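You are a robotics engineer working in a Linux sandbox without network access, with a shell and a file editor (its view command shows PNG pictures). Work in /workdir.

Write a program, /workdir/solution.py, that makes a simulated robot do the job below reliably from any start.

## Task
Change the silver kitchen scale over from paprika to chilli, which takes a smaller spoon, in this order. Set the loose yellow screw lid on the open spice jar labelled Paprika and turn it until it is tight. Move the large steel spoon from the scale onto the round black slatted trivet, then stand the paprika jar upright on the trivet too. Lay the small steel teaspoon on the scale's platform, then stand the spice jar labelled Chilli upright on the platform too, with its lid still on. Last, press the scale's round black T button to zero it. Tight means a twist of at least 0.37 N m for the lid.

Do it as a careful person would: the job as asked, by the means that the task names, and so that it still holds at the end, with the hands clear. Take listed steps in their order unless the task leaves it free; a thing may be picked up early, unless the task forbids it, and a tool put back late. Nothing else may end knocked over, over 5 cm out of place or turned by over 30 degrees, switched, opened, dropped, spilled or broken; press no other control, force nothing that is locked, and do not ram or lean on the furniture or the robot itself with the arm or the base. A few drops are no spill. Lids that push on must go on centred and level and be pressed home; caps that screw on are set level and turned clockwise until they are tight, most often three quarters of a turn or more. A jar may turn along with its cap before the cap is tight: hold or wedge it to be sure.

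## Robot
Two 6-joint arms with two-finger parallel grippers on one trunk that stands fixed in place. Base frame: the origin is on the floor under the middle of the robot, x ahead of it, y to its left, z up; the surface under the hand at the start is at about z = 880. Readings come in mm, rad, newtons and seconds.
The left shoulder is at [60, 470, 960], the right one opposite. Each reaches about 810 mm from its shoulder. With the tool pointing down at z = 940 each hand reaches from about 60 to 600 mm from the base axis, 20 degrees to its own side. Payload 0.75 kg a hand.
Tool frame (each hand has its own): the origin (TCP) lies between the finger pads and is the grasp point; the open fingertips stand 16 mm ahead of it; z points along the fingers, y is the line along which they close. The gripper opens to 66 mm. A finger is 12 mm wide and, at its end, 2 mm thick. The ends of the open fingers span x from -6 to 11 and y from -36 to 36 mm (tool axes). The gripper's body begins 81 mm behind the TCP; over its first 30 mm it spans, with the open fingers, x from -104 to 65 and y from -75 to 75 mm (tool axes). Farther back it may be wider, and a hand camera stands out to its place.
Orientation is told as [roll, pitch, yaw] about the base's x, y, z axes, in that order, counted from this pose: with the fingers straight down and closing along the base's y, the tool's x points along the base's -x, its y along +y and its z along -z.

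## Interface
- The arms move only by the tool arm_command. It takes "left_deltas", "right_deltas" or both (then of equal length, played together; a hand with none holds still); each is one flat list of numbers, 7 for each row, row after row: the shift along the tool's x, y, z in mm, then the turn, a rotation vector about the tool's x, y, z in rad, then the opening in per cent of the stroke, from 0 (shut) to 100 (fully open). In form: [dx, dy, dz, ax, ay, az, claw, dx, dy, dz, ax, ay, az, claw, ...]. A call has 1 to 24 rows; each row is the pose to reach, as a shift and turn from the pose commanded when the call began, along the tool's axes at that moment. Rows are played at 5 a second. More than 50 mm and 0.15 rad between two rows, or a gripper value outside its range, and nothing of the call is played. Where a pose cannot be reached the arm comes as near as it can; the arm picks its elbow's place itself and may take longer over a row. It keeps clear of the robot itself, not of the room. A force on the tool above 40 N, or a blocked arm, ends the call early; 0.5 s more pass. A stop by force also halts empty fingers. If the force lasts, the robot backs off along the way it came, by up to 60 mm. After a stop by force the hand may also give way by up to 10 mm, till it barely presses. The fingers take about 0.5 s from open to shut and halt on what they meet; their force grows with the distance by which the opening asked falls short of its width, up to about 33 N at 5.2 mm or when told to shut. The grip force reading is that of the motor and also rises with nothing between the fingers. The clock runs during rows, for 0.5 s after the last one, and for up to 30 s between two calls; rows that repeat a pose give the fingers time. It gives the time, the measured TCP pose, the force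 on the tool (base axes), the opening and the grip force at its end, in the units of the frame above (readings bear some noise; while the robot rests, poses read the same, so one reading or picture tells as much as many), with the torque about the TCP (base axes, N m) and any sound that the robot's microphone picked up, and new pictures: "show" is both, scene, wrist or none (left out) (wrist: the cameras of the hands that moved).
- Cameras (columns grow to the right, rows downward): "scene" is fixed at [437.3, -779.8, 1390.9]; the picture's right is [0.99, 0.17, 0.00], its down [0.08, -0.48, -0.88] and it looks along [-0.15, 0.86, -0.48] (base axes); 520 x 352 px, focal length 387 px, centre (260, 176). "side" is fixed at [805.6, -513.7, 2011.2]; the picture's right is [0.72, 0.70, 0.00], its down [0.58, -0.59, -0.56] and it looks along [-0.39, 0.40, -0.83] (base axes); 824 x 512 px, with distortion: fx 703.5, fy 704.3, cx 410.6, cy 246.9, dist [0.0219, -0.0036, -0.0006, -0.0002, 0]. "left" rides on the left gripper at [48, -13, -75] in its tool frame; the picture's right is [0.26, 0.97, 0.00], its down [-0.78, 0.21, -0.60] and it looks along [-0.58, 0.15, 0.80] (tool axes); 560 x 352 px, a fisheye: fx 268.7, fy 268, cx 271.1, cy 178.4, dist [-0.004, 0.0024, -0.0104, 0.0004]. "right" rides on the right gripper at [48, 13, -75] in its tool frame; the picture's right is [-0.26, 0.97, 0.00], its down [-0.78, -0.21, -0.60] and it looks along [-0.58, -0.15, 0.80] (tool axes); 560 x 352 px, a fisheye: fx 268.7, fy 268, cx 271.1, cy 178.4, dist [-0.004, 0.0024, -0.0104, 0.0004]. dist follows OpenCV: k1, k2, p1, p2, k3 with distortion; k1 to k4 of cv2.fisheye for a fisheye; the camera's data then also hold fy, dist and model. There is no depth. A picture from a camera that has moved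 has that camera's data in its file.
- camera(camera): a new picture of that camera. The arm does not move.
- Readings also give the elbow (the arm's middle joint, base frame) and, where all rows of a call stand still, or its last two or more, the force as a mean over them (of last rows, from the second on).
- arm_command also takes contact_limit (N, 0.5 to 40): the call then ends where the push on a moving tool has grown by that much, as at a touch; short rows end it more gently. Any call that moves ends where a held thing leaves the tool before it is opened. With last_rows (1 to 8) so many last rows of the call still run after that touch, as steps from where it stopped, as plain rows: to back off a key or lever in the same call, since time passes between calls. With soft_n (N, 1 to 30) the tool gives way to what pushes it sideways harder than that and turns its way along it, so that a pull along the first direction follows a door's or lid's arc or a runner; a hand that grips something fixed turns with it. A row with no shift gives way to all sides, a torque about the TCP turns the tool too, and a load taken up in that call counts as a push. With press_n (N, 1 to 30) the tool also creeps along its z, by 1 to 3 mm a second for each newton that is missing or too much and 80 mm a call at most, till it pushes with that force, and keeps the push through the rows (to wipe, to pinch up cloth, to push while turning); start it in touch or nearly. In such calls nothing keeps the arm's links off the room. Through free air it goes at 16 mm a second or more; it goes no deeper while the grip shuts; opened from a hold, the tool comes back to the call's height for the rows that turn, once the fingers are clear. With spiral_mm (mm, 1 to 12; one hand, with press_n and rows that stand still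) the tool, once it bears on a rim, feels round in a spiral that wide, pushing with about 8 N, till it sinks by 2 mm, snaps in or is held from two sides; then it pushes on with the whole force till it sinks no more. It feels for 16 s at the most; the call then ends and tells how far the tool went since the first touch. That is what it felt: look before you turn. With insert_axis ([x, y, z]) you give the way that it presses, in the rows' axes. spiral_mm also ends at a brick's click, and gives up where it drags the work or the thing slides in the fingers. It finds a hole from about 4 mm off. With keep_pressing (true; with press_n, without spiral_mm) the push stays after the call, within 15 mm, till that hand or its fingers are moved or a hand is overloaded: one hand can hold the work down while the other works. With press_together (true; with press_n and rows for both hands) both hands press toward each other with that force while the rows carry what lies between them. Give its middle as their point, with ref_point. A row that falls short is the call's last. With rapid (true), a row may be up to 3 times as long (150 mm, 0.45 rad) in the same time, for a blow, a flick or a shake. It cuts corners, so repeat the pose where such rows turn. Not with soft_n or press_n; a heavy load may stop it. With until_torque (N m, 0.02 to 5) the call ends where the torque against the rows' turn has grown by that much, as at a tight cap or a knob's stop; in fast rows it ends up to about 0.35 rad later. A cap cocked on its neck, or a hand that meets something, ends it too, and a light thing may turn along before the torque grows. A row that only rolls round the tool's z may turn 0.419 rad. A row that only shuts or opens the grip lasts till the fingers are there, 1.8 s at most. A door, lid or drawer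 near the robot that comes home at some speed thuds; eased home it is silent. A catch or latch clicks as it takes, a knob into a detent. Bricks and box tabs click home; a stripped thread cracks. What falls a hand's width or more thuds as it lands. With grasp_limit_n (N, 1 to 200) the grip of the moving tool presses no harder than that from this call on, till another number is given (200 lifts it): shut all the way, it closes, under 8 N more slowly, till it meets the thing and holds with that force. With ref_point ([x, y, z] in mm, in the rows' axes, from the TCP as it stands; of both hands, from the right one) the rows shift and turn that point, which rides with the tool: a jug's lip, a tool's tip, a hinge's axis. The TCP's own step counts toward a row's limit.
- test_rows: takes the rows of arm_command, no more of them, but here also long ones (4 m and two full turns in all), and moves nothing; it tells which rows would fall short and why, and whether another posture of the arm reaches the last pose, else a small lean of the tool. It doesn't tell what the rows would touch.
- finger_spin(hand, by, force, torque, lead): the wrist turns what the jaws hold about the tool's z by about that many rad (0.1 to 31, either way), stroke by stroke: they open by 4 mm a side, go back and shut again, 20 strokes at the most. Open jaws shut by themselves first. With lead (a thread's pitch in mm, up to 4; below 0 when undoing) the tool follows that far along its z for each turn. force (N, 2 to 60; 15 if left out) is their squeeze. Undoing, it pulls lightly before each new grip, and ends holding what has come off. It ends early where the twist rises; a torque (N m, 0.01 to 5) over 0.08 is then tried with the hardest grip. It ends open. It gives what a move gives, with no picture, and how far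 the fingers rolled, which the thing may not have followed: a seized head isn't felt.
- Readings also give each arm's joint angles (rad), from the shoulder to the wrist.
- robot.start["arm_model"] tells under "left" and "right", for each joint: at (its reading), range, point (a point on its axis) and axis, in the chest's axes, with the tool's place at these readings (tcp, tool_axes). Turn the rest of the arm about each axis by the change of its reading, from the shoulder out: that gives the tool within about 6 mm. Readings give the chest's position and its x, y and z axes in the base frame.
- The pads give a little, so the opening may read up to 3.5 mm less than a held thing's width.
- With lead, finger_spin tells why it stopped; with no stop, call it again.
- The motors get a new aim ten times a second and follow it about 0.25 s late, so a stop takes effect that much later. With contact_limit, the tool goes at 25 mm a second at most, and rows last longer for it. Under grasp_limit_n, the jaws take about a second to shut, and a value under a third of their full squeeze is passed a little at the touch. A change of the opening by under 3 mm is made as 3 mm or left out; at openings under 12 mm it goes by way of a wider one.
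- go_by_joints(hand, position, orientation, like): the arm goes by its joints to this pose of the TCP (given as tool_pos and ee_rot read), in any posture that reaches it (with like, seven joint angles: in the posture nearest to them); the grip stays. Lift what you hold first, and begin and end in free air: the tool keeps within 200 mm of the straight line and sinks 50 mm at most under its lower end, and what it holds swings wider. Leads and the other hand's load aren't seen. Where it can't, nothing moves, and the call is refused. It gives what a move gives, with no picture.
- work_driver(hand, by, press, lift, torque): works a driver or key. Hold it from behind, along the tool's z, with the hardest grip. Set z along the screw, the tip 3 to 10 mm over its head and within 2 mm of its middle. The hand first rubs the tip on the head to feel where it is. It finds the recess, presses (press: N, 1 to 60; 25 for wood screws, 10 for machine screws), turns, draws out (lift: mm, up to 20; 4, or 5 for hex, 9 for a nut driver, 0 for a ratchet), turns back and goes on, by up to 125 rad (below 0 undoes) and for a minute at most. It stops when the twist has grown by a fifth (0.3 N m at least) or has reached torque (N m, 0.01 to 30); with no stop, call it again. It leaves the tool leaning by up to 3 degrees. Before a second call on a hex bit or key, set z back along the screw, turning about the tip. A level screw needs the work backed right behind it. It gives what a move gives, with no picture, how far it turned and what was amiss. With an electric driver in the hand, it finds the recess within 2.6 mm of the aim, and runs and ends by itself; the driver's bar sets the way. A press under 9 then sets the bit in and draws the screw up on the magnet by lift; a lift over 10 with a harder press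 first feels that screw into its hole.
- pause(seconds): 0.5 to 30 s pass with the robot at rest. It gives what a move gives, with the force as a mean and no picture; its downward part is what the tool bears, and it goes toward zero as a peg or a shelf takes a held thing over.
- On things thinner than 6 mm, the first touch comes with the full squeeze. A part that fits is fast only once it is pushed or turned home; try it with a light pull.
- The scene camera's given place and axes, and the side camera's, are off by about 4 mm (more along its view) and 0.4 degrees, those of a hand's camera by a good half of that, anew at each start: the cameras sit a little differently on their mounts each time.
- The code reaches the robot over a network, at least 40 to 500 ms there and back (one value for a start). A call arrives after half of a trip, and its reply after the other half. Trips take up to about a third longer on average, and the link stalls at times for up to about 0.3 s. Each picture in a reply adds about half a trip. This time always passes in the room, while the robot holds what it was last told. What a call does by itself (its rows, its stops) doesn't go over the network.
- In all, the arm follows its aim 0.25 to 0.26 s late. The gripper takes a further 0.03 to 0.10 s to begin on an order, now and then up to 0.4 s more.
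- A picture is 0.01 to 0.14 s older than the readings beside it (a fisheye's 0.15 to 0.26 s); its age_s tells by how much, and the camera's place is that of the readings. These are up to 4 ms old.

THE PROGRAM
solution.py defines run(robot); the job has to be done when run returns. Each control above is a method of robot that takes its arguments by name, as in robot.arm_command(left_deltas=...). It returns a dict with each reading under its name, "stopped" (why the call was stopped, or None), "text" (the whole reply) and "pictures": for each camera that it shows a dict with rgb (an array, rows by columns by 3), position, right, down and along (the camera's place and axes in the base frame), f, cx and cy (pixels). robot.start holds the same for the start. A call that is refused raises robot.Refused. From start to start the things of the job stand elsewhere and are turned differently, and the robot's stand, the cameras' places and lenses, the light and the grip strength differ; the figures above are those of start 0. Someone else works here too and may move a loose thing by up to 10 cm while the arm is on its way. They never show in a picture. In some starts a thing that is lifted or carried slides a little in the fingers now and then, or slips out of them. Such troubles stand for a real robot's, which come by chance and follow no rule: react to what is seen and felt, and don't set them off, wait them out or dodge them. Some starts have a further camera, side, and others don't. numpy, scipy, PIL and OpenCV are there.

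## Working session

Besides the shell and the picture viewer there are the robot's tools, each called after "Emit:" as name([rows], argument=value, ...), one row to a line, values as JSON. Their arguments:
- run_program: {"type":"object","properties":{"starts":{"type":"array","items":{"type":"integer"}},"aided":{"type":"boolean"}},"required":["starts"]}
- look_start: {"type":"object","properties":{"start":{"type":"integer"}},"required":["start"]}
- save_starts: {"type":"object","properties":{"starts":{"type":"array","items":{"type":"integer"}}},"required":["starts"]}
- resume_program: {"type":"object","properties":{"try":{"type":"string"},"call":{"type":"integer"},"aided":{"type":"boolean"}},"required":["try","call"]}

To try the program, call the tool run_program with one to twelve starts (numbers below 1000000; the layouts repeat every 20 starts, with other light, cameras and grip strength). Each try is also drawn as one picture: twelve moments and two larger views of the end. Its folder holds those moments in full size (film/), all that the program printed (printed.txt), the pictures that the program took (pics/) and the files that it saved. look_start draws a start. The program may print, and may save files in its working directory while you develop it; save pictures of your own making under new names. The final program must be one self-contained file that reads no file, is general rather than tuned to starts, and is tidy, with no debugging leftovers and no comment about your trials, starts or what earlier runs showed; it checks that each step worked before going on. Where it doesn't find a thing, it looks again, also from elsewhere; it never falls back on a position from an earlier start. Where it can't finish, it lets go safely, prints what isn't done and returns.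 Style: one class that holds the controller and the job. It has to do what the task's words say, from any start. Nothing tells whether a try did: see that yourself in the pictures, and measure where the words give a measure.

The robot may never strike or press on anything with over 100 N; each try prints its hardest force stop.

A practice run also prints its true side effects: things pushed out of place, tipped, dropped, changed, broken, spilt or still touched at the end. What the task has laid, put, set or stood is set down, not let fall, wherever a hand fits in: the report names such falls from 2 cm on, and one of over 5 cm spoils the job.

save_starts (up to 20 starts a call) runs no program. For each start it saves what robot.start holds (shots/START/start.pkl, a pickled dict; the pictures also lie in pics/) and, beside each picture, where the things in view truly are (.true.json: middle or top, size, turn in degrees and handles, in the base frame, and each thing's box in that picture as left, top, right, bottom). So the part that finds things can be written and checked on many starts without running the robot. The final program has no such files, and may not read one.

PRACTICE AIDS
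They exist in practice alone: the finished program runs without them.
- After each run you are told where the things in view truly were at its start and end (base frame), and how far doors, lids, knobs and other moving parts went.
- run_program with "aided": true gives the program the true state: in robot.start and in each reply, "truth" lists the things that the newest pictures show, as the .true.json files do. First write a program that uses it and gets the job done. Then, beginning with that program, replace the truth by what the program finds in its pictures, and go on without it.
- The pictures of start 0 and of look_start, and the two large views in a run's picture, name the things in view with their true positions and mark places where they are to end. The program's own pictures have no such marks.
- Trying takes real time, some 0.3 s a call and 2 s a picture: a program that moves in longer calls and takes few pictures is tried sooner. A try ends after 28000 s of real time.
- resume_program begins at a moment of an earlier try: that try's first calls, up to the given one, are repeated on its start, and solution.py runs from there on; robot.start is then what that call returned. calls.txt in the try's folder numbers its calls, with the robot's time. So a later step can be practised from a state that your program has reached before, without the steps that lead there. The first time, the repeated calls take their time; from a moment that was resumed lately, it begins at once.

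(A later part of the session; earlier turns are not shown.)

```bash
cd /workdir && ls && cat build.sh final.sh && wc -l src/*.py solution.py
```

```text
base_exp.py
build.sh
dev.py
dv.py
e10.py
e3.py
e4.py
e5.py
e6.py
e7.py
e8.py
e9.py
ed.py
exp1.py
exp2.py
final.sh
full.py
lib.py
mc.py
mcdir
mont.py
ms.py
old
pics
reg.py
rep.py
runs
sheet.py
shots
solution.py
src
start0
summ.py
t1.py
t10.py
t11.py
t12.py
t13.py
t14.py
t15.py
t16.py
t2.py
t20.py
t21.py
t22.py
t23.py
t24.py
t25.py
t26.py
t27.py
t28.py
t29.py
t3.py
t30.py
t31.py
t32.py
t33.py
t34.py
t35.py
t36.py
t37.py
t4.py
t40.py
t41.py
t42.py
t43.py
t44.py
t45.py
t46.py
t47.py
t48.py
t49.py
t5.py
t50.py
t51.py
t52.py
t53.py
t54.py
t55.py
t56.py
t57.py
t58.py
t6.py
t60.py
t61.py
t62.py
t63.py
t64.py
t65.py
t66.py
t67.py
t7.py
t8.py
t9.py
tmp
vs.py
#!/bin/bash
# build.sh experiment.py : development build
cd /workdir; cat src/[a-y]_*.py src/z_dev.py $1 > solution.py; cat src/[a-y]_*.py src/z_dev.py > lib.py; python3 -c "import solution"
#!/bin/bash
cd /workdir; (cat src/[a-y]_*.py | grep -vE '^\s*note\('; printf '\n\ndef run(robot):\n    ScaleChangeover(robot).do_job()\n') > solution.py; python3 -c "import solution"; grep -c 'note(' solution.py; wc -l solution.py
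   407 src/a_geom.py
   469 src/a_see.py
   152 src/a_things.py
   255 src/b_ctrl.py
   423 src/c_world.py
   241 src/d_job.py
    59 src/z_dev.py
  2008 solution.py
  4014 total
```

Emit:
run_program(starts=[518,644,641,654,696,687,678,603,692,628,664,670])

```text
start 518: the program ran to its end; ended at 509 s after 288 calls; force stops 0; side effects: none; picture: runs/040_start518/film.png
truly, at the start (base frame, mm): spice jar middle [385.0, 209.0, 948.0], turned -153.0 degrees; spoon middle [430.0, 300.0, 907.0], turned 0.0 degrees; trivet middle [331.0, -267.0, 889.0], turned 8.0 degrees; teaspoon middle [237.0, 364.0, 887.0], turned 104.0 degrees; kitchen scale pan top [438.0, 250.0, 898.0], turned -90.0 degrees; spice jar middle [355.0, 50.0, 930.0], turned -64.0 degrees; kitchen scale tare button middle [334.0, 195.0, 899.0], slid to -0.0 (shut 0.0, open 2.0); kitchen scale middle [420.0, 250.0, 889.0], turned -90.0 degrees; lid middle [355.0, 50.0, 974.0], turned -64.0 degrees; lid middle [280.0, 120.0, 889.0], turned -90.0 degrees; cherry stone middle [544.0, 475.0, 887.0], turned 4.0 degrees; cherry stone middle [554.0, 468.0, 887.0], turned -168.0 degrees; cherry stone middle [554.0, 481.0, 887.0], turned 145.0 degrees; steel stone dish middle [555.0, 490.0, 895.0], turned -90.0 degrees; cherry stone middle [568.0, 474.0, 887.0], turned -27.0 degrees; beef short rib middle [456.0, -667.0, 907.0], turned 10.0 degrees
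truly, at the end (base frame, mm): spice jar middle [309.0, -263.0, 948.0], turned 178.0 degrees; spoon middle [351.0, -266.0, 907.0], turned -80.0 degrees; trivet middle [331.0, -268.0, 889.0], turned 8.0 degrees; teaspoon middle [447.0, 264.0, 905.0], turned 137.0 degrees; kitchen scale pan top [438.0, 250.0, 898.0], turned -90.0 degrees; spice jar middle [419.0, 233.0, 948.0], turned -34.0 degrees; kitchen scale tare button middle [334.0, 195.0, 899.0], slid to -0.0 (shut 0.0, open 2.0); lid middle [309.0, -263.0, 993.0], turned -67.0 degrees; lid middle [419.0, 233.0, 992.0], turned -34.0 degrees; kitchen scale middle [420.0, 250.0, 889.0], turned -90.0 degrees; cherry stone middle [544.0, 475.0, 887.0], turned 4.0 degrees; cherry stone middle [544.0, 486.0, 887.0], turned -43.0 degrees; cherry stone middle [554.0, 468.0, 887.0], turned -168.0 degrees; cherry stone middle [543.0, 498.0, 887.0], turned -90.0 degrees; cherry stone middle [554.0, 481.0, 887.0], turned 145.0 degrees; steel stone dish middle [555.0, 490.0, 895.0], turned -90.0 degrees
truly, parts that move: kitchen scale tare button slides from 0 (shut) to 2 (open) mm: -0 at the start, -0 to 2 on the way, -0 at the end
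setback: the teaspoon is not where it was
the job is done

start 644: the program ran to its end; ended at 605 s after 307 calls; force stops 0; side effects: none; picture: runs/040_start644/film.png
truly, at the start (base frame, mm): spice jar middle [409.0, 171.0, 948.0], turned 63.0 degrees; spoon middle [430.0, 250.0, 907.0], turned 0.0 degrees; trivet middle [348.0, -258.0, 889.0], turned -98.0 degrees; teaspoon middle [244.0, 213.0, 887.0], turned -94.0 degrees; kitchen scale pan top [438.0, 200.0, 898.0], turned -90.0 degrees; spice jar middle [389.0, 72.0, 930.0], turned -164.0 degrees; kitchen scale tare button middle [334.0, 145.0, 899.0], slid to -0.0 (shut 0.0, open 2.0); lid middle [389.0, 72.0, 974.0], turned -164.0 degrees; kitchen scale middle [420.0, 200.0, 889.0], turned -90.0 degrees; lid middle [280.0, 70.0, 889.0], turned -90.0 degrees; steel stone dish middle [555.0, 440.0, 895.0], turned -90.0 degrees; beef short rib middle [456.0, -717.0, 907.0], turned 10.0 degrees; lime middle [650.0, -394.0, 924.0], turned -87.0 degrees; lime middle [664.0, -471.0, 925.0], turned -90.0 degrees; pitted cherry middle [665.0, 35.0, 916.0], turned 70.0 degrees; pitted cherry middle [682.0, 57.0, 916.0], turned -13.0 degrees
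truly, at the end (base frame, mm): spice jar middle [342.0, -235.0, 948.0], turned 29.0 degrees; spoon middle [343.0, -277.0, 907.0], turned 173.0 degrees; trivet middle [348.0, -258.0, 889.0], turned -98.0 degrees; teaspoon middle [452.0, 209.0, 905.0], turned -45.0 degrees; kitchen scale pan top [438.0, 200.0, 898.0], turned -90.0 degrees; spice jar middle [419.0, 186.0, 948.0], turned -163.0 degrees; kitchen scale tare button middle [334.0, 145.0, 899.0], slid to -0.0 (shut 0.0, open 2.0); lid middle [342.0, -235.0, 992.0], turned 58.0 degrees; lid middle [419.0, 186.0, 992.0], turned -163.0 degrees; kitchen scale middle [420.0, 200.0, 889.0], turned -90.0 degrees; cherry stone middle [544.0, 436.0, 887.0], turned -43.0 degrees; cherry stone middle [543.0, 448.0, 887.0], turned -90.0 degrees; cherry stone middle [554.0, 418.0, 887.0], turned -168.0 degrees; steel stone dish middle [555.0, 440.0, 895.0], turned -90.0 degrees; cherry stone middle [554.0, 431.0, 887.0], turned 145.0 degrees; cherry stone middle [555.0, 444.0, 887.0], turned 98.0 degrees
truly, parts that move: kitchen scale tare button slides from 0 (shut) to 2 (open) mm: -0 at the start, -0 to 2 on the way, -0 at the end
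setback: the teaspoon is not properly in the hand
the job is done

start 641: the program ran to its end; ended at 433 s after 262 calls; force stops 0; side effects: none; picture: runs/040_start641/film.png
truly, at the start (base frame, mm): spice jar middle [365.0, 162.0, 948.0], turned -5.0 degrees; spoon middle [430.0, 250.0, 907.0], turned 0.0 degrees; trivet middle [324.0, -179.0, 889.0], turned 59.0 degrees; teaspoon middle [232.0, 216.0, 887.0], turned 63.0 degrees; kitchen scale pan top [438.0, 200.0, 898.0], turned -90.0 degrees; spice jar middle [376.0, 27.0, 930.0], turned -174.0 degrees; kitchen scale tare button middle [334.0, 145.0, 899.0], slid to -0.0 (shut 0.0, open 2.0); kitchen scale middle [420.0, 200.0, 889.0], turned -90.0 degrees; steel stone dish middle [555.0, 440.0, 895.0], turned -90.0 degrees; lid middle [376.0, 27.0, 974.0], turned -174.0 degrees; lid middle [280.0, 70.0, 889.0], turned -90.0 degrees; beef short rib middle [456.0, -717.0, 907.0], turned 10.0 degrees; lime middle [650.0, -394.0, 924.0], turned -87.0 degrees; lime middle [664.0, -471.0, 925.0], turned -90.0 degrees; beef short rib middle [470.0, -800.0, 907.0], turned 12.0 degrees
truly, at the end (base frame, mm): spice jar middle [346.0, -162.0, 948.0], turned -60.0 degrees; spoon middle [315.0, -197.0, 907.0], turned -30.0 degrees; trivet middle [324.0, -179.0, 889.0], turned 59.0 degrees; teaspoon middle [424.0, 193.0, 905.0], turned 135.0 degrees; kitchen scale pan top [438.0, 200.0, 898.0], turned -90.0 degrees; spice jar middle [458.0, 215.0, 948.0], turned -143.0 degrees; kitchen scale tare button middle [334.0, 145.0, 899.0], slid to -0.0 (shut 0.0, open 2.0); lid middle [346.0, -162.0, 992.0], turned -113.0 degrees; lid middle [458.0, 215.0, 992.0], turned -143.0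 degrees; kitchen scale middle [420.0, 200.0, 889.0], turned -90.0 degrees; cherry stone middle [544.0, 436.0, 887.0], turned -43.0 degrees; cherry stone middle [543.0, 448.0, 887.0], turned -90.0 degrees; cherry stone middle [554.0, 418.0, 887.0], turned -168.0 degrees; steel stone dish middle [555.0, 440.0, 895.0], turned -90.0 degrees; cherry stone middle [554.0, 431.0, 887.0], turned 145.0 degrees; cherry stone middle [555.0, 444.0, 887.0], turned 98.0 degrees
truly, parts that move: kitchen scale tare button slides from 0 (shut) to 2 (open) mm: -0 at the start, -0 to 2 on the way, -0 at the end
the job is done

start 654: the program ran to its end; ended at 454 s after 260 calls; force stops 0; side effects: none; picture: runs/040_start654/film.png
truly, at the start (base frame, mm): spice jar middle [435.0, 191.0, 948.0], turned 156.0 degrees; spoon middle [430.0, 300.0, 907.0], turned 0.0 degrees; trivet middle [350.0, -210.0, 889.0], turned 172.0 degrees; teaspoon middle [249.0, 254.0, 887.0], turned 109.0 degrees; kitchen scale pan top [438.0, 250.0, 898.0], turned -90.0 degrees; spice jar middle [373.0, -33.0, 930.0], turned 178.0 degrees; kitchen scale tare button middle [334.0, 195.0, 899.0], slid to -0.0 (shut 0.0, open 2.0); kitchen scale middle [420.0, 250.0, 889.0], turned -90.0 degrees; steel stone dish middle [555.0, 490.0, 895.0], turned -90.0 degrees; lid middle [280.0, 120.0, 889.0], turned -90.0 degrees; beef short rib middle [456.0, -667.0, 907.0], turned 10.0 degrees; beef short rib middle [470.0, -750.0, 907.0], turned 12.0 degrees; lid middle [373.0, -33.0, 974.0], turned 178.0 degrees; white enamel dish middle [470.0, -750.0, 902.0], turned -78.0 degrees; parsley bunch middle [700.0, -641.0, 1077.0], turned -90.0 degrees; lime middle [664.0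, -421.0, 925.0], turned -90.0 degrees
truly, at the end (base frame, mm): spice jar middle [374.0, -222.0, 948.0], turned 81.0 degrees; spoon middle [331.0, -207.0, 907.0], turned -99.0 degrees; trivet middle [350.0, -210.0, 889.0], turned 172.0 degrees; teaspoon middle [426.0, 242.0, 905.0], turned 135.0 degrees; kitchen scale pan top [438.0, 250.0, 898.0], turned -90.0 degrees; spice jar middle [453.0, 271.0, 948.0], turned -152.0 degrees; kitchen scale tare button middle [334.0, 195.0, 899.0], slid to -0.0 (shut 0.0, open 2.0); lid middle [374.0, -222.0, 993.0], turned -7.0 degrees; lid middle [453.0, 271.0, 992.0], turned -152.0 degrees; kitchen scale middle [420.0, 250.0, 889.0], turned -90.0 degrees; cherry stone middle [543.0, 498.0, 887.0], turned -90.0 degrees; cherry stone middle [554.0, 481.0, 887.0], turned 145.0 degrees; steel stone dish middle [555.0, 490.0, 895.0], turned -90.0 degrees; beef short rib middle [456.0, -667.0, 907.0], turned 10.0 degrees; lime middle [650.0, -344.0, 924.0], turned -87.0 degrees; lime middle [664.0, -421.0, 925.0], turned -90.0 degrees
truly, parts that move: kitchen scale tare button slides from 0 (shut) to 2 (open) mm: -0 at the start, -0 to 2 on the way, -0 at the end
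the job is done

start 696: the program ran to its end; ended at 540 s after 288 calls; force stops 0; side effects: none; picture: runs/040_start696/film.png
truly, at the start (base frame, mm): spice jar middle [444.0, 124.0, 948.0], turned 144.0 degrees; spoon middle [430.0, 200.0, 907.0], turned 0.0 degrees; trivet middle [355.0, -281.0, 889.0], turned 2.0 degrees; teaspoon middle [229.0, 181.0, 887.0], turned 85.0 degrees; kitchen scale pan top [438.0, 150.0, 898.0], turned -90.0 degrees; spice jar middle [239.0, -110.0, 930.0], turned 53.0 degrees; kitchen scale tare button middle [334.0, 95.0, 899.0], slid to -0.0 (shut 0.0, open 2.0); lid middle [239.0, -110.0, 974.0], turned 53.0 degrees; lid middle [280.0, 20.0, 889.0], turned -90.0 degrees; stove knob middle [522.0, 843.0, 933.0], turned to 0.0 degrees (shut 0.0, open 165.0); kitchen scale middle [420.0, 150.0, 889.0], turned -90.0 degrees; green table stove middle [670.0, 725.0, 931.0], turned -90.0 degrees; pitted cherry middle [664.0, -43.0, 916.0], turned 9.0 degrees; cartridge bay lid middle [694.0, 842.0, 969.0], turned to -0.0 degrees (shut 0.0, open 115.0); pitted cherry middle [665.0, -15.0, 916.0], turned 70.0 degrees; pitted cherry middle [670.0, -66.0, 916.0], turned 37.0 degrees
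truly, at the end (base frame, mm): spice jar middle [382.0, -268.0, 948.0], turned 72.0 degrees; spoon middle [338.0, -275.0, 907.0], turned 89.0 degrees; trivet middle [355.0, -281.0, 889.0], turned 2.0 degrees; teaspoon middle [447.0, 164.0, 905.0], turned 135.0 degrees; kitchen scale pan top [438.0, 150.0, 898.0], turned -90.0 degrees; spice jar middle [423.0, 127.0, 948.0], turned 84.0 degrees; kitchen scale tare button middle [334.0, 95.0, 899.0], slid to -0.0 (shut 0.0, open 2.0); lid middle [382.0, -268.0, 993.0], turned -35.0 degrees; lid middle [423.0, 127.0, 992.0], turned 84.0 degrees; kitchen scale middle [420.0, 150.0, 889.0], turned -90.0 degrees; cherry stone middle [544.0, 386.0, 887.0], turned -43.0 degrees; cherry stone middle [543.0, 398.0, 887.0], turned -90.0 degrees; steel stone dish middle [555.0, 390.0, 895.0], turned -90.0 degrees; cherry stone middle [554.0, 368.0, 887.0], turned -168.0 degrees; cherry stone middle [554.0, 381.0, 887.0], turned 145.0 degrees; cherry stone middle [555.0, 394.0, 887.0], turned 98.0 degrees
truly, parts that move: kitchen scale tare button slides from 0 (shut) to 2 (open) mm: -0 at the start, -0 to 2 on the way, -0 at the end; stove knob turns from 0 (shut) to 165 (open) degrees: 0 at the start, 0 to 0 on the way, 0 at the end; cartridge bay lid turns from 0 (shut) to 115 (open) degrees: -0 at the start, -0 to -0 on the way, -0 at the end
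setback: the large spoon is not where it was
the job is done

start 687: the program ran to its end; ended at 415 s after 237 calls; force stops 0; side effects: none; picture: runs/040_start687/film.png
truly, at the start (base frame, mm): spice jar middle [379.0, 209.0, 948.0], turned 153.0 degrees; spoon middle [408.0, 277.0, 907.0], turned -1.0 degrees; trivet middle [326.0, -109.0, 889.0], turned -5.0 degrees; teaspoon middle [230.0, 260.0, 887.0], turned -87.0 degrees; kitchen scale pan top [438.0, 250.0, 898.0], turned -90.0 degrees; spice jar middle [407.0, 67.0, 930.0], turned 10.0 degrees; kitchen scale tare button middle [334.0, 195.0, 899.0], slid to -0.0 (shut 0.0, open 2.0); kitchen scale middle [420.0, 250.0, 889.0], turned -90.0 degrees; lid middle [280.0, 120.0, 889.0], turned -90.0 degrees; lid middle [407.0, 67.0, 974.0], turned 10.0 degrees; beef short rib middle [456.0, -667.0, 907.0], turned 10.0 degrees; steel stone dish middle [555.0, 490.0, 895.0], turned -90.0 degrees; beef short rib middle [470.0, -750.0, 907.0], turned 12.0 degrees; white enamel dish middle [470.0, -750.0, 902.0], turned -78.0 degrees; lime middle [664.0, -421.0, 925.0], turned -90.0 degrees; parsley bunch middle [700.0, -641.0, 1077.0], turned -90.0 degrees
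truly, at the end (base frame, mm): spice jar middle [351.0, -121.0, 948.0], turned 107.0 degrees; spoon middle [307.0, -116.0, 907.0], turned -96.0 degrees; trivet middle [326.0, -109.0, 889.0], turned -5.0 degrees; teaspoon middle [435.0, 296.0, 905.0], turned -1.0 degrees; kitchen scale pan top [438.0, 250.0, 898.0], turned -90.0 degrees; spice jar middle [458.0, 264.0, 948.0], turned 17.0 degrees; kitchen scale tare button middle [334.0, 195.0, 899.0], slid to -0.0 (shut 0.0, open 2.0); lid middle [458.0, 264.0, 992.0], turned 17.0 degrees; lid middle [351.0, -121.0, 993.0], turned 7.0 degrees; kitchen scale middle [420.0, 250.0, 889.0], turned -90.0 degrees; steel stone dish middle [555.0, 490.0, 895.0], turned -90.0 degrees; beef short rib middle [456.0, -667.0, 907.0], turned 10.0 degrees; lime middle [650.0, -344.0, 924.0], turned -87.0 degrees; lime middle [664.0, -421.0, 925.0], turned -90.0 degrees
truly, parts that move: kitchen scale tare button slides from 0 (shut) to 2 (open) mm: -0 at the start, -0 to 2 on the way, -0 at the end
the job is done

start 678: the program ran to its end; ended at 457 s after 276 calls; force stops 0; side effects: none; picture: runs/040_start678/film.png
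truly, at the start (base frame, mm): spice jar middle [385.0, 209.0, 948.0], turned -153.0 degrees; spoon middle [430.0, 300.0, 907.0], turned 0.0 degrees; trivet middle [331.0, -267.0, 889.0], turned 8.0 degrees; teaspoon middle [237.0, 364.0, 887.0], turned 104.0 degrees; kitchen scale pan top [438.0, 250.0, 898.0], turned -90.0 degrees; spice jar middle [355.0, 50.0, 930.0], turned -64.0 degrees; kitchen scale tare button middle [334.0, 195.0, 899.0], slid to -0.0 (shut 0.0, open 2.0); kitchen scale middle [420.0, 250.0, 889.0], turned -90.0 degrees; lid middle [355.0, 50.0, 974.0], turned -64.0 degrees; lid middle [280.0, 120.0, 889.0], turned -90.0 degrees; beef short rib middle [456.0, -667.0, 907.0], turned 10.0 degrees; steel stone dish middle [555.0, 490.0, 895.0], turned -90.0 degrees; beef short rib middle [470.0, -750.0, 907.0], turned 12.0 degrees; white enamel dish middle [470.0, -750.0, 902.0], turned -78.0 degrees; lime middle [664.0, -421.0, 925.0], turned -90.0 degrees; parsley bunch middle [700.0, -641.0, 1077.0], turned -90.0 degrees
truly, at the end (base frame, mm): spice jar middle [311.0, -258.0, 948.0], turned 135.0 degrees; spoon middle [354.0, -266.0, 907.0], turned -81.0 degrees; trivet middle [331.0, -267.0, 889.0], turned 8.0 degrees; teaspoon middle [447.0, 264.0, 905.0], turned 135.0 degrees; kitchen scale pan top [438.0, 250.0, 898.0], turned -90.0 degrees; spice jar middle [424.0, 234.0, 948.0], turned -34.0 degrees; kitchen scale tare button middle [334.0, 195.0, 899.0], slid to -0.0 (shut 0.0, open 2.0); lid middle [311.0, -258.0, 993.0], turned -111.0 degrees; lid middle [424.0, 234.0, 992.0], turned -34.0 degrees; kitchen scale middle [420.0, 250.0, 889.0], turned -90.0 degrees; cherry stone middle [543.0, 498.0, 887.0], turned -90.0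 degrees; steel stone dish middle [555.0, 490.0, 895.0], turned -90.0 degrees; beef short rib middle [456.0, -667.0, 907.0], turned 10.0 degrees; lime middle [650.0, -344.0, 924.0], turned -87.0 degrees; lime middle [664.0, -421.0, 925.0], turned -90.0 degrees; lime middle [684.0, -292.0, 925.0], turned -92.0 degrees
truly, parts that move: kitchen scale tare button slides from 0 (shut) to 2 (open) mm: -0 at the start, -0 to 2 on the way, -0 at the end
the job is done

start 603: the program ran to its end; ended at 477 s after 277 calls; force stops 0; side effects: none; picture: runs/040_start603/film.png
truly, at the start (base frame, mm): spice jar middle [430.0, 143.0, 948.0], turned -59.0 degrees; spoon middle [408.0, 248.0, 907.0], turned 9.0 degrees; trivet middle [303.0, -264.0, 889.0], turned 106.0 degrees; teaspoon middle [241.0, 238.0, 887.0], turned 130.0 degrees; kitchen scale pan top [438.0, 200.0, 898.0], turned -90.0 degrees; spice jar middle [258.0, -35.0, 930.0], turned -79.0 degrees; kitchen scale tare button middle [334.0, 145.0, 899.0], slid to -0.0 (shut 0.0, open 2.0); lid middle [258.0, -35.0, 974.0], turned -79.0 degrees; kitchen scale middle [420.0, 200.0, 889.0], turned -90.0 degrees; lid middle [280.0, 70.0, 889.0], turned -90.0 degrees; steel stone dish middle [555.0, 440.0, 895.0], turned -90.0 degrees; pitted cherry middle [664.0, 7.0, 916.0], turned 8.0 degrees; pitted cherry middle [670.0, -16.0, 916.0], turned 37.0 degrees; pitted cherry middle [665.0, 34.0, 916.0], turned 70.0 degrees; pitted cherry middle [682.0, 56.0, 916.0], turned -13.0 degrees
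truly, at the end (base frame, mm): spice jar middle [289.0, -241.0, 948.0], turned -103.0 degrees; spoon middle [311.0, -281.0, 907.0], turned 15.0 degrees; trivet middle [303.0, -264.0, 889.0], turned 106.0 degrees; teaspoon middle [429.0, 188.0, 905.0], turned 134.0 degrees; kitchen scale pan top [438.0, 200.0, 898.0], turned -90.0 degrees; spice jar middle [453.0, 221.0, 948.0], turned -34.0 degrees; kitchen scale tare button middle [334.0, 145.0, 899.0], slid to -0.0 (shut 0.0, open 2.0); lid middle [289.0, -241.0, 993.0], turned -35.0 degrees; lid middle [453.0, 221.0, 992.0], turned -34.0 degrees; kitchen scale middle [420.0, 200.0, 889.0], turned -90.0 degrees; cherry stone middle [544.0, 436.0, 887.0], turned -43.0 degrees; cherry stone middle [543.0, 448.0, 887.0], turned -90.0 degrees; cherry stone middle [554.0, 418.0, 887.0], turned -168.0 degrees; steel stone dish middle [555.0, 440.0, 895.0], turned -90.0 degrees; cherry stone middle [554.0, 431.0, 887.0], turned 145.0 degrees; cherry stone middle [555.0, 444.0, 887.0], turned 98.0 degrees
truly, parts that move: kitchen scale tare button slides from 0 (shut) to 2 (open) mm: -0 at the start, -0 to 2 on the way, -0 at the end
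the job is done

start 692: the program ran to its end; ended at 495 s after 276 calls; force stops 0; side effects: none; picture: runs/040_start692/film.png
truly, at the start (base frame, mm): spice jar middle [422.0, 176.0, 948.0], turned -49.0 degrees; spoon middle [430.0, 250.0, 907.0], turned 0.0 degrees; trivet middle [400.0, -220.0, 889.0], turned -90.0 degrees; teaspoon middle [240.0, 188.0, 887.0], turned -111.0 degrees; kitchen scale pan top [438.0, 200.0, 898.0], turned -90.0 degrees; spice jar middle [271.0, -54.0, 930.0], turned 18.0 degrees; kitchen scale tare button middle [334.0, 145.0, 899.0], slid to -0.0 (shut 0.0, open 2.0); lid middle [271.0, -54.0, 974.0], turned 18.0 degrees; lid middle [280.0, 70.0, 889.0], turned -90.0 degrees; kitchen scale middle [420.0, 200.0, 889.0], turned -90.0 degrees; cherry stone middle [544.0, 424.0, 887.0], turned 4.0 degrees; cherry stone middle [554.0, 418.0, 887.0], turned -168.0 degrees; cherry stone middle [544.0, 436.0, 887.0], turned -43.0 degrees; cherry stone middle [554.0, 431.0, 887.0], turned 145.0 degrees; cherry stone middle [543.0, 448.0, 887.0], turned -90.0 degrees; steel stone dish middle [555.0, 440.0, 895.0], turned -90.0 degrees
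truly, at the end (base frame, mm): spice jar middle [391.0, -194.0, 948.0], turned -37.0 degrees; spoon middle [404.0, -239.0, 907.0], turned 1.0 degrees; trivet middle [400.0, -220.0, 889.0], turned -90.0 degrees; teaspoon middle [428.0, 190.0, 905.0], turned -45.0 degrees; kitchen scale pan top [438.0, 200.0, 898.0], turned -90.0 degrees; spice jar middle [457.0, 215.0, 948.0], turned 63.0 degrees; kitchen scale tare button middle [334.0, 145.0, 899.0], slid to -0.0 (shut 0.0, open 2.0); lid middle [391.0, -194.0, 993.0], turned 108.0 degrees; lid middle [457.0, 215.0, 992.0], turned 63.0 degrees; kitchen scale middle [420.0, 200.0, 889.0], turned -90.0 degrees; cherry stone middle [544.0, 424.0, 887.0], turned 4.0 degrees; cherry stone middle [544.0, 436.0, 887.0], turned -43.0 degrees; cherry stone middle [543.0, 448.0, 887.0], turned -90.0 degrees; cherry stone middle [554.0, 418.0, 887.0], turned -168.0 degrees; steel stone dish middle [555.0, 440.0, 895.0], turned -90.0 degrees; cherry stone middle [554.0, 431.0, 887.0], turned 145.0 degrees
truly, parts that move: kitchen scale tare button slides from 0 (shut) to 2 (open) mm: -0 at the start, -0 to 2 on the way, -0 at the end
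the job is done

start 628: the program ran to its end; ended at 527 s after 287 calls; force stops 0; side effects: none; picture: runs/040_start628/film.png
truly, at the start (base frame, mm): spice jar middle [365.0, 201.0, 948.0], turned 76.0 degrees; spoon middle [421.0, 290.0, 907.0], turned -161.0 degrees; trivet middle [291.0, -241.0, 889.0], turned 74.0 degrees; teaspoon middle [254.0, 346.0, 887.0], turned 70.0 degrees; kitchen scale pan top [438.0, 250.0, 898.0], turned -90.0 degrees; spice jar middle [302.0, -30.0, 930.0], turned 71.0 degrees; kitchen scale tare button middle [334.0, 195.0, 899.0], slid to -0.0 (shut 0.0, open 2.0); lid middle [280.0, 120.0, 889.0], turned -90.0 degrees; kitchen scale middle [420.0, 250.0, 889.0], turned -90.0 degrees; lid middle [302.0, -30.0, 974.0], turned 71.0 degrees; beef short rib middle [456.0, -667.0, 907.0], turned 10.0 degrees; beef short rib middle [470.0, -750.0, 907.0], turned 12.0 degrees; white enamel dish middle [470.0, -750.0, 902.0], turned -78.0 degrees; lime middle [664.0, -421.0, 925.0], turned -90.0 degrees; parsley bunch middle [700.0, -641.0, 1077.0], turned -90.0 degrees; lime middle [650.0, -344.0, 924.0], turned -87.0 degrees
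truly, at the end (base frame, mm): spice jar middle [297.0, -266.0, 948.0], turned 19.0 degrees; spoon middle [300.0, -222.0, 907.0], turned -16.0 degrees; trivet middle [291.0, -241.0, 889.0], turned 74.0 degrees; teaspoon middle [447.0, 264.0, 905.0], turned 135.0 degrees; kitchen scale pan top [438.0, 250.0, 898.0], turned -90.0 degrees; spice jar middle [420.0, 235.0, 948.0], turned 102.0 degrees; kitchen scale tare button middle [334.0, 195.0, 899.0], slid to -0.0 (shut 0.0, open 2.0); lid middle [297.0, -266.0, 993.0], turned 12.0 degrees; lid middle [420.0, 235.0, 992.0], turned 102.0 degrees; kitchen scale middle [420.0, 250.0, 889.0], turned -90.0 degrees; cherry stone middle [543.0, 498.0, 887.0], turned -90.0 degrees; steel stone dish middle [555.0, 490.0, 895.0], turned -90.0 degrees; beef short rib middle [456.0, -667.0, 907.0], turned 10.0 degrees; lime middle [650.0, -344.0, 924.0], turned -87.0 degrees; lime middle [664.0, -421.0, 925.0], turned -90.0 degrees; lime middle [684.0, -292.0, 925.0], turned -92.0 degrees
truly, parts that move: kitchen scale tare button slides from 0 (shut) to 2 (open) mm: -0 at the start, -0 to 2 on the way, -0 at the end
the job is done

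start 664: the program ran to its end; ended at 512 s after 278 calls; force stops 0; side effects: none; picture: runs/040_start664/film.png
truly, at the start (base frame, mm): spice jar middle [409.0, 171.0, 948.0], turned 63.0 degrees; spoon middle [430.0, 250.0, 907.0], turned 0.0 degrees; trivet middle [348.0, -258.0, 889.0], turned -98.0 degrees; teaspoon middle [244.0, 213.0, 887.0], turned -94.0 degrees; kitchen scale pan top [438.0, 200.0, 898.0], turned -90.0 degrees; spice jar middle [389.0, 72.0, 930.0], turned -164.0 degrees; kitchen scale tare button middle [334.0, 145.0, 899.0], slid to -0.0 (shut 0.0, open 2.0); kitchen scale middle [420.0, 200.0, 889.0], turned -90.0 degrees; lid middle [389.0, 72.0, 974.0], turned -164.0 degrees; lid middle [280.0, 70.0, 889.0], turned -90.0 degrees; cherry stone middle [544.0, 425.0, 887.0], turned 4.0 degrees; cherry stone middle [554.0, 418.0, 887.0], turned -168.0 degrees; steel stone dish middle [555.0, 440.0, 895.0], turned -90.0 degrees; beef short rib middle [456.0, -717.0, 907.0], turned 10.0 degrees; lime middle [650.0, -394.0, 924.0], turned -87.0 degrees; lime middle [664.0, -471.0, 925.0], turned -90.0 degrees
truly, at the end (base frame, mm): spice jar middle [362.0, -233.0, 948.0], turned 26.0 degrees; spoon middle [344.0, -277.0, 907.0], turned 173.0 degrees; trivet middle [348.0, -258.0, 889.0], turned -98.0 degrees; teaspoon middle [452.0, 209.0, 905.0], turned -45.0 degrees; kitchen scale pan top [438.0, 200.0, 898.0], turned -90.0 degrees; spice jar middle [419.0, 185.0, 948.0], turned -163.0 degrees; kitchen scale tare button middle [334.0, 145.0, 899.0], slid to -0.0 (shut 0.0, open 2.0); lid middle [362.0, -233.0, 993.0], turned 58.0 degrees; lid middle [419.0, 185.0, 992.0], turned -163.0 degrees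; kitchen scale middle [420.0, 200.0, 889.0], turned -90.0 degrees; cherry stone middle [544.0, 425.0, 887.0], turned 4.0 degrees; cherry stone middle [544.0, 436.0, 887.0], turned -43.0 degrees; cherry stone middle [543.0, 448.0, 887.0], turned -90.0 degrees; cherry stone middle [554.0, 418.0, 887.0], turned -168.0 degrees; steel stone dish middle [555.0, 440.0, 895.0], turned -90.0 degrees; cherry stone middle [554.0, 431.0, 887.0], turned 145.0 degrees
truly, parts that move: kitchen scale tare button slides from 0 (shut) to 2 (open) mm: -0 at the start, -0 to 2 on the way, -0 at the end
the job is done

start 670: the program ran to its end; ended at 481 s after 291 calls; force stops 0; side effects: none; picture: runs/040_start670/film.png
truly, at the start (base frame, mm): spice jar middle [473.0, 197.0, 948.0], turned 86.0 degrees; spoon middle [471.0, 266.0, 907.0], turned 175.0 degrees; trivet middle [386.0, -241.0, 889.0], turned -71.0 degrees; teaspoon middle [291.0, 238.0, 887.0], turned -76.0 degrees; kitchen scale pan top [488.0, 200.0, 898.0], turned -90.0 degrees; spice jar middle [350.0, -59.0, 930.0], turned 111.0 degrees; kitchen scale tare button middle [384.0, 145.0, 899.0], slid to -0.0 (shut 0.0, open 2.0); lid middle [350.0, -59.0, 974.0], turned 111.0 degrees; lid middle [330.0, 70.0, 889.0], turned -90.0 degrees; kitchen scale middle [470.0, 200.0, 889.0], turned -90.0 degrees; steel stone dish middle [605.0, 440.0, 895.0], turned -90.0 degrees
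truly, at the end (base frame, mm): spice jar middle [390.0, -212.0, 948.0], turned 32.0 degrees; spoon middle [391.0, -259.0, 907.0], turned -159.0 degrees; trivet middle [386.0, -241.0, 889.0], turned -71.0 degrees; teaspoon middle [480.0, 186.0, 905.0], turned -45.0 degrees; kitchen scale pan top [488.0, 200.0, 898.0], turned -90.0 degrees; spice jar middle [506.0, 219.0, 948.0], turned 137.0 degrees; kitchen scale tare button middle [384.0, 145.0, 899.0], slid to -0.0 (shut 0.0, open 2.0); lid middle [390.0, -212.0, 993.0], turned 38.0 degrees; lid middle [506.0, 219.0, 992.0], turned 137.0 degrees; kitchen scale middle [470.0, 200.0, 889.0], turned -90.0 degrees; cherry stone middle [593.0, 448.0, 887.0], turned -90.0 degrees; steel stone dish middle [605.0, 440.0, 895.0], turned -90.0 degrees; cherry stone middle [617.0, 436.0, 887.0], turned -74.0 degrees; cherry stone middle [616.0, 448.0, 887.0], turned -121.0 degrees
truly, parts that move: kitchen scale tare button slides from 0 (shut) to 2 (open) mm: -0 at the start, -0 to 2 on the way, -0 at the end
the job is done
```

```bash
cd /workdir && cat rep.py && python3 rep.py 040 2>&1 | cut -c1-260 | head -120
```

```text
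# rep.py run-prefix... : terse digest of runs
import sys,glob,re
for pre in sys.argv[1:]:
  for d in sorted(glob.glob('runs/'+pre+'*')):
    try: L=open(d+'/notes.txt').read().split('\n')
    except: print('==',d[5:],'no notes');continue
    print('==',d[5:])
    for l in L:
        if re.match(r'SETBACK|  !!',l) and 'heard: click' not in l and 'stops so far' not in l: print('  ',l[:150])
    print('   seat tries',sum(l.startswith('in hand') for l in L)-1,'strokes',[(l.split()[1],re.search(r'([-.\d]+)\]',l)[1]) for l in L if l.startswith('stroke')],'rim',[l.split()[2][:4] for l in L if l.startswith('    rim')],
     'weak',[(m[1][:8],m[2],m[3][:4]) for l in L for m in [re.match(r"    see (.*?) (\[.*?\]) \['?(.*)",l)] if m and (m[3].startswith(']') or float(m[3][:4])<(.6 if m[1] in('trivet','scale') else 1.3))])
    print('   handle',*[l.split()[1] for l in L if l.startswith('    handle')],'| touch',*[l.split()[1] for l in L if l.startswith('  touch')],'| gaps',*[l.split()[3] for l in L if l.startswith('  carry')],'| maxz',*[int(float(l.split()[6])-float(l.split()[5])) for l in L if l.startswith('  carry')],'| minmatch',min([int(re.search(r' n (\d+)',l)[1]) for l in L if l.startswith('  look')] or [0]))
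== 040_start518
   SETBACK the teaspoon is not where it was
   seat tries 1 strokes [('260.0', '0.44'), ('300.0', '0.7')] rim ['0.82', '0.92'] weak []
   handle 0.78 0.92 0.00 0.88 | touch 1.3 -2.3 0.2 -1.2 0.5 -0.7 1.6 0.9 -1.7 1.9 -0.2 -3.1 | gaps 38.5 41.1 8.1 7.8 42.2 40.7 5.5 42.2 | maxz 18 0 78 18 18 0 0 18 | minmatch 40
== 040_start603
   seat tries 1 strokes [('270.0', '0.33'), ('310.0', '0.68')] rim ['1.0', '0.96'] weak []
   handle 0.82 1.00 1.00 | touch 2.4 -1.1 -0.5 -2.1 1.0 -1.0 3.2 1.7 -1.9 3.4 0.7 -3.8 | gaps 38.1 41.1 8.0 8.0 42.5 6.0 42.3 | maxz 15 0 1 19 20 0 31 | minmatch 52
== 040_start628
   seat tries 2 strokes [('260.0', '0.56'), ('285.0', '0.65')] rim ['0.93', '0.96'] weak []
   handle 0.91 1.00 1.00 | touch 3.3 6.5 0.8 2.6 -0.3 -1.7 2.5 -0.8 2.4 -1.1 -1.4 2.1 0.2 -2.6 | gaps 38.6 42.1 7.8 8.2 42.1 5.9 41.3 | maxz 14 0 0 18 35 18 18 | minmatch 54
== 040_start641
   seat tries 1 strokes [('260.0', '0.54'), ('275.0', '0.72')] rim ['1.0', '0.92'] weak [('trivet', '[39]', '0.57')]
   handle 0.81 0.99 0.98 | touch 1.3 1.7 0.0 -0.4 3.4 0.2 2.8 0.0 -0.5 1.2 -0.7 -2.2 | gaps 37.8 41.5 8.1 7.6 42.1 6.1 42.0 | maxz 15 0 78 1 19 18 31 | minmatch 35
== 040_start644
   SETBACK the teaspoon is not properly in the hand
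   seat tries 1 strokes [('265.0', '0.6'), ('295.0', '0.63')] rim ['0.96', '0.96'] weak [('teaspoon', '[42]', ']')]
   handle 0.76 0.83 0.42 1.00 | touch 3.4 0.6 -0.0 -2.1 2.3 -0.5 3.5 -0.7 -2.3 -2.0 2.3 -0.6 -3.5 | gaps 38.4 41.4 8.4 8.1 41.4 6.0 42.3 | maxz 103 0 0 19 18 18 0 | minmatch 35
== 040_start654
   seat tries 1 strokes [('265.0', '0.68')] rim ['1.0', '0.96'] weak []
   handle 0.83 0.83 1.00 | touch 1.1 1.1 0.2 -0.3 4.4 -0.5 2.2 -0.8 -0.4 2.5 -0.7 -1.7 | gaps 37.6 42.2 7.9 7.6 41.9 5.9 42.2 | maxz 18 0 78 1 35 0 30 | minmatch 32
== 040_start664
   seat tries 1 strokes [('260.0', '0.36'), ('280.0', '0.76')] rim ['1.0', '0.93'] weak []
   handle 0.84 0.90 1.00 | touch -0.7 -1.3 0.0 -1.7 1.8 -0.7 2.7 -0.4 -1.5 2.4 0.2 -3.6 | gaps 38.2 42.4 7.8 8.2 41.8 6.1 42.4 | maxz 103 0 4 18 18 18 0 | minmatch 39
== 040_start670
   seat tries 1 strokes [('260.0', '0.46'), ('275.0', '0.79')] rim ['0.87', '1.0'] weak []
   handle 0.86 0.86 0.72 1.00 | touch 1.6 -1.7 -1.7 -1.1 -1.0 -1.6 0.4 -1.4 3.1 -0.5 -1.5 1.5 0.5 -3.4 | gaps 38.1 42.5 8.5 7.5 7.8 41.5 6.1 42.2 | maxz 15 0 0 0 25 18 0 31 | minmatch 45
== 040_start678
   seat tries 1 strokes [('260.0', '0.41'), ('305.0', '0.65')] rim ['0.82', '0.83'] weak []
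   handle 0.84 0.99 1.00 | touch 1.9 -1.3 0.1 -1.0 -0.2 -1.5 3.4 -0.8 -1.5 1.6 -2.6 -2.3 | gaps 38.4 41.2 8.0 7.8 42.4 6.1 42.4 | maxz 19 0 78 18 18 18 18 | minmatch 50
== 040_start687
   seat tries 2 strokes [('265.0', '0.73')] rim ['0.77', '0.95'] weak []
   handle 0.67 1.00 | touch 3.0 10.9 1.3 -0.6 -0.2 -1.6 0.3 0.1 -1.5 1.1 -1.8 -2.6 | gaps 37.8 41.3 8.8 42.3 5.9 42.3 37.1 | maxz 18 0 10 18 18 32 0 | minmatch 36
== 040_start692
   seat tries 1 strokes [('260.0', '0.55'), ('275.0', '0.69')] rim ['0.90', '0.88'] weak []
   handle 0.89 0.99 1.00 | touch 1.3 0.5 -0.0 -0.6 -1.1 -0.2 2.2 -0.1 -1.5 1.3 0.9 -2.6 | gaps 38.4 42.3 8.1 7.8 42.0 5.7 42.3 | maxz 18 0 0 19 18 18 32 | minmatch 37
== 040_start696
   SETBACK the large spoon is not where it was
   seat tries 1 strokes [('265.0', '0.55'), ('280.0', '0.72')] rim ['1.0', '0.88'] weak [('trivet', '[43]', '0.50')]
   handle 0.81 0.00 1.00 1.00 | touch 2.1 0.1 0.4 -0.9 3.5 -1.3 3.7 -0.8 -1.4 3.2 -0.3 -2.3 | gaps 38.3 41.9 8.1 7.8 41.6 6.2 42.1 | maxz 18 0 0 18 18 18 18 | minmatch 39
```

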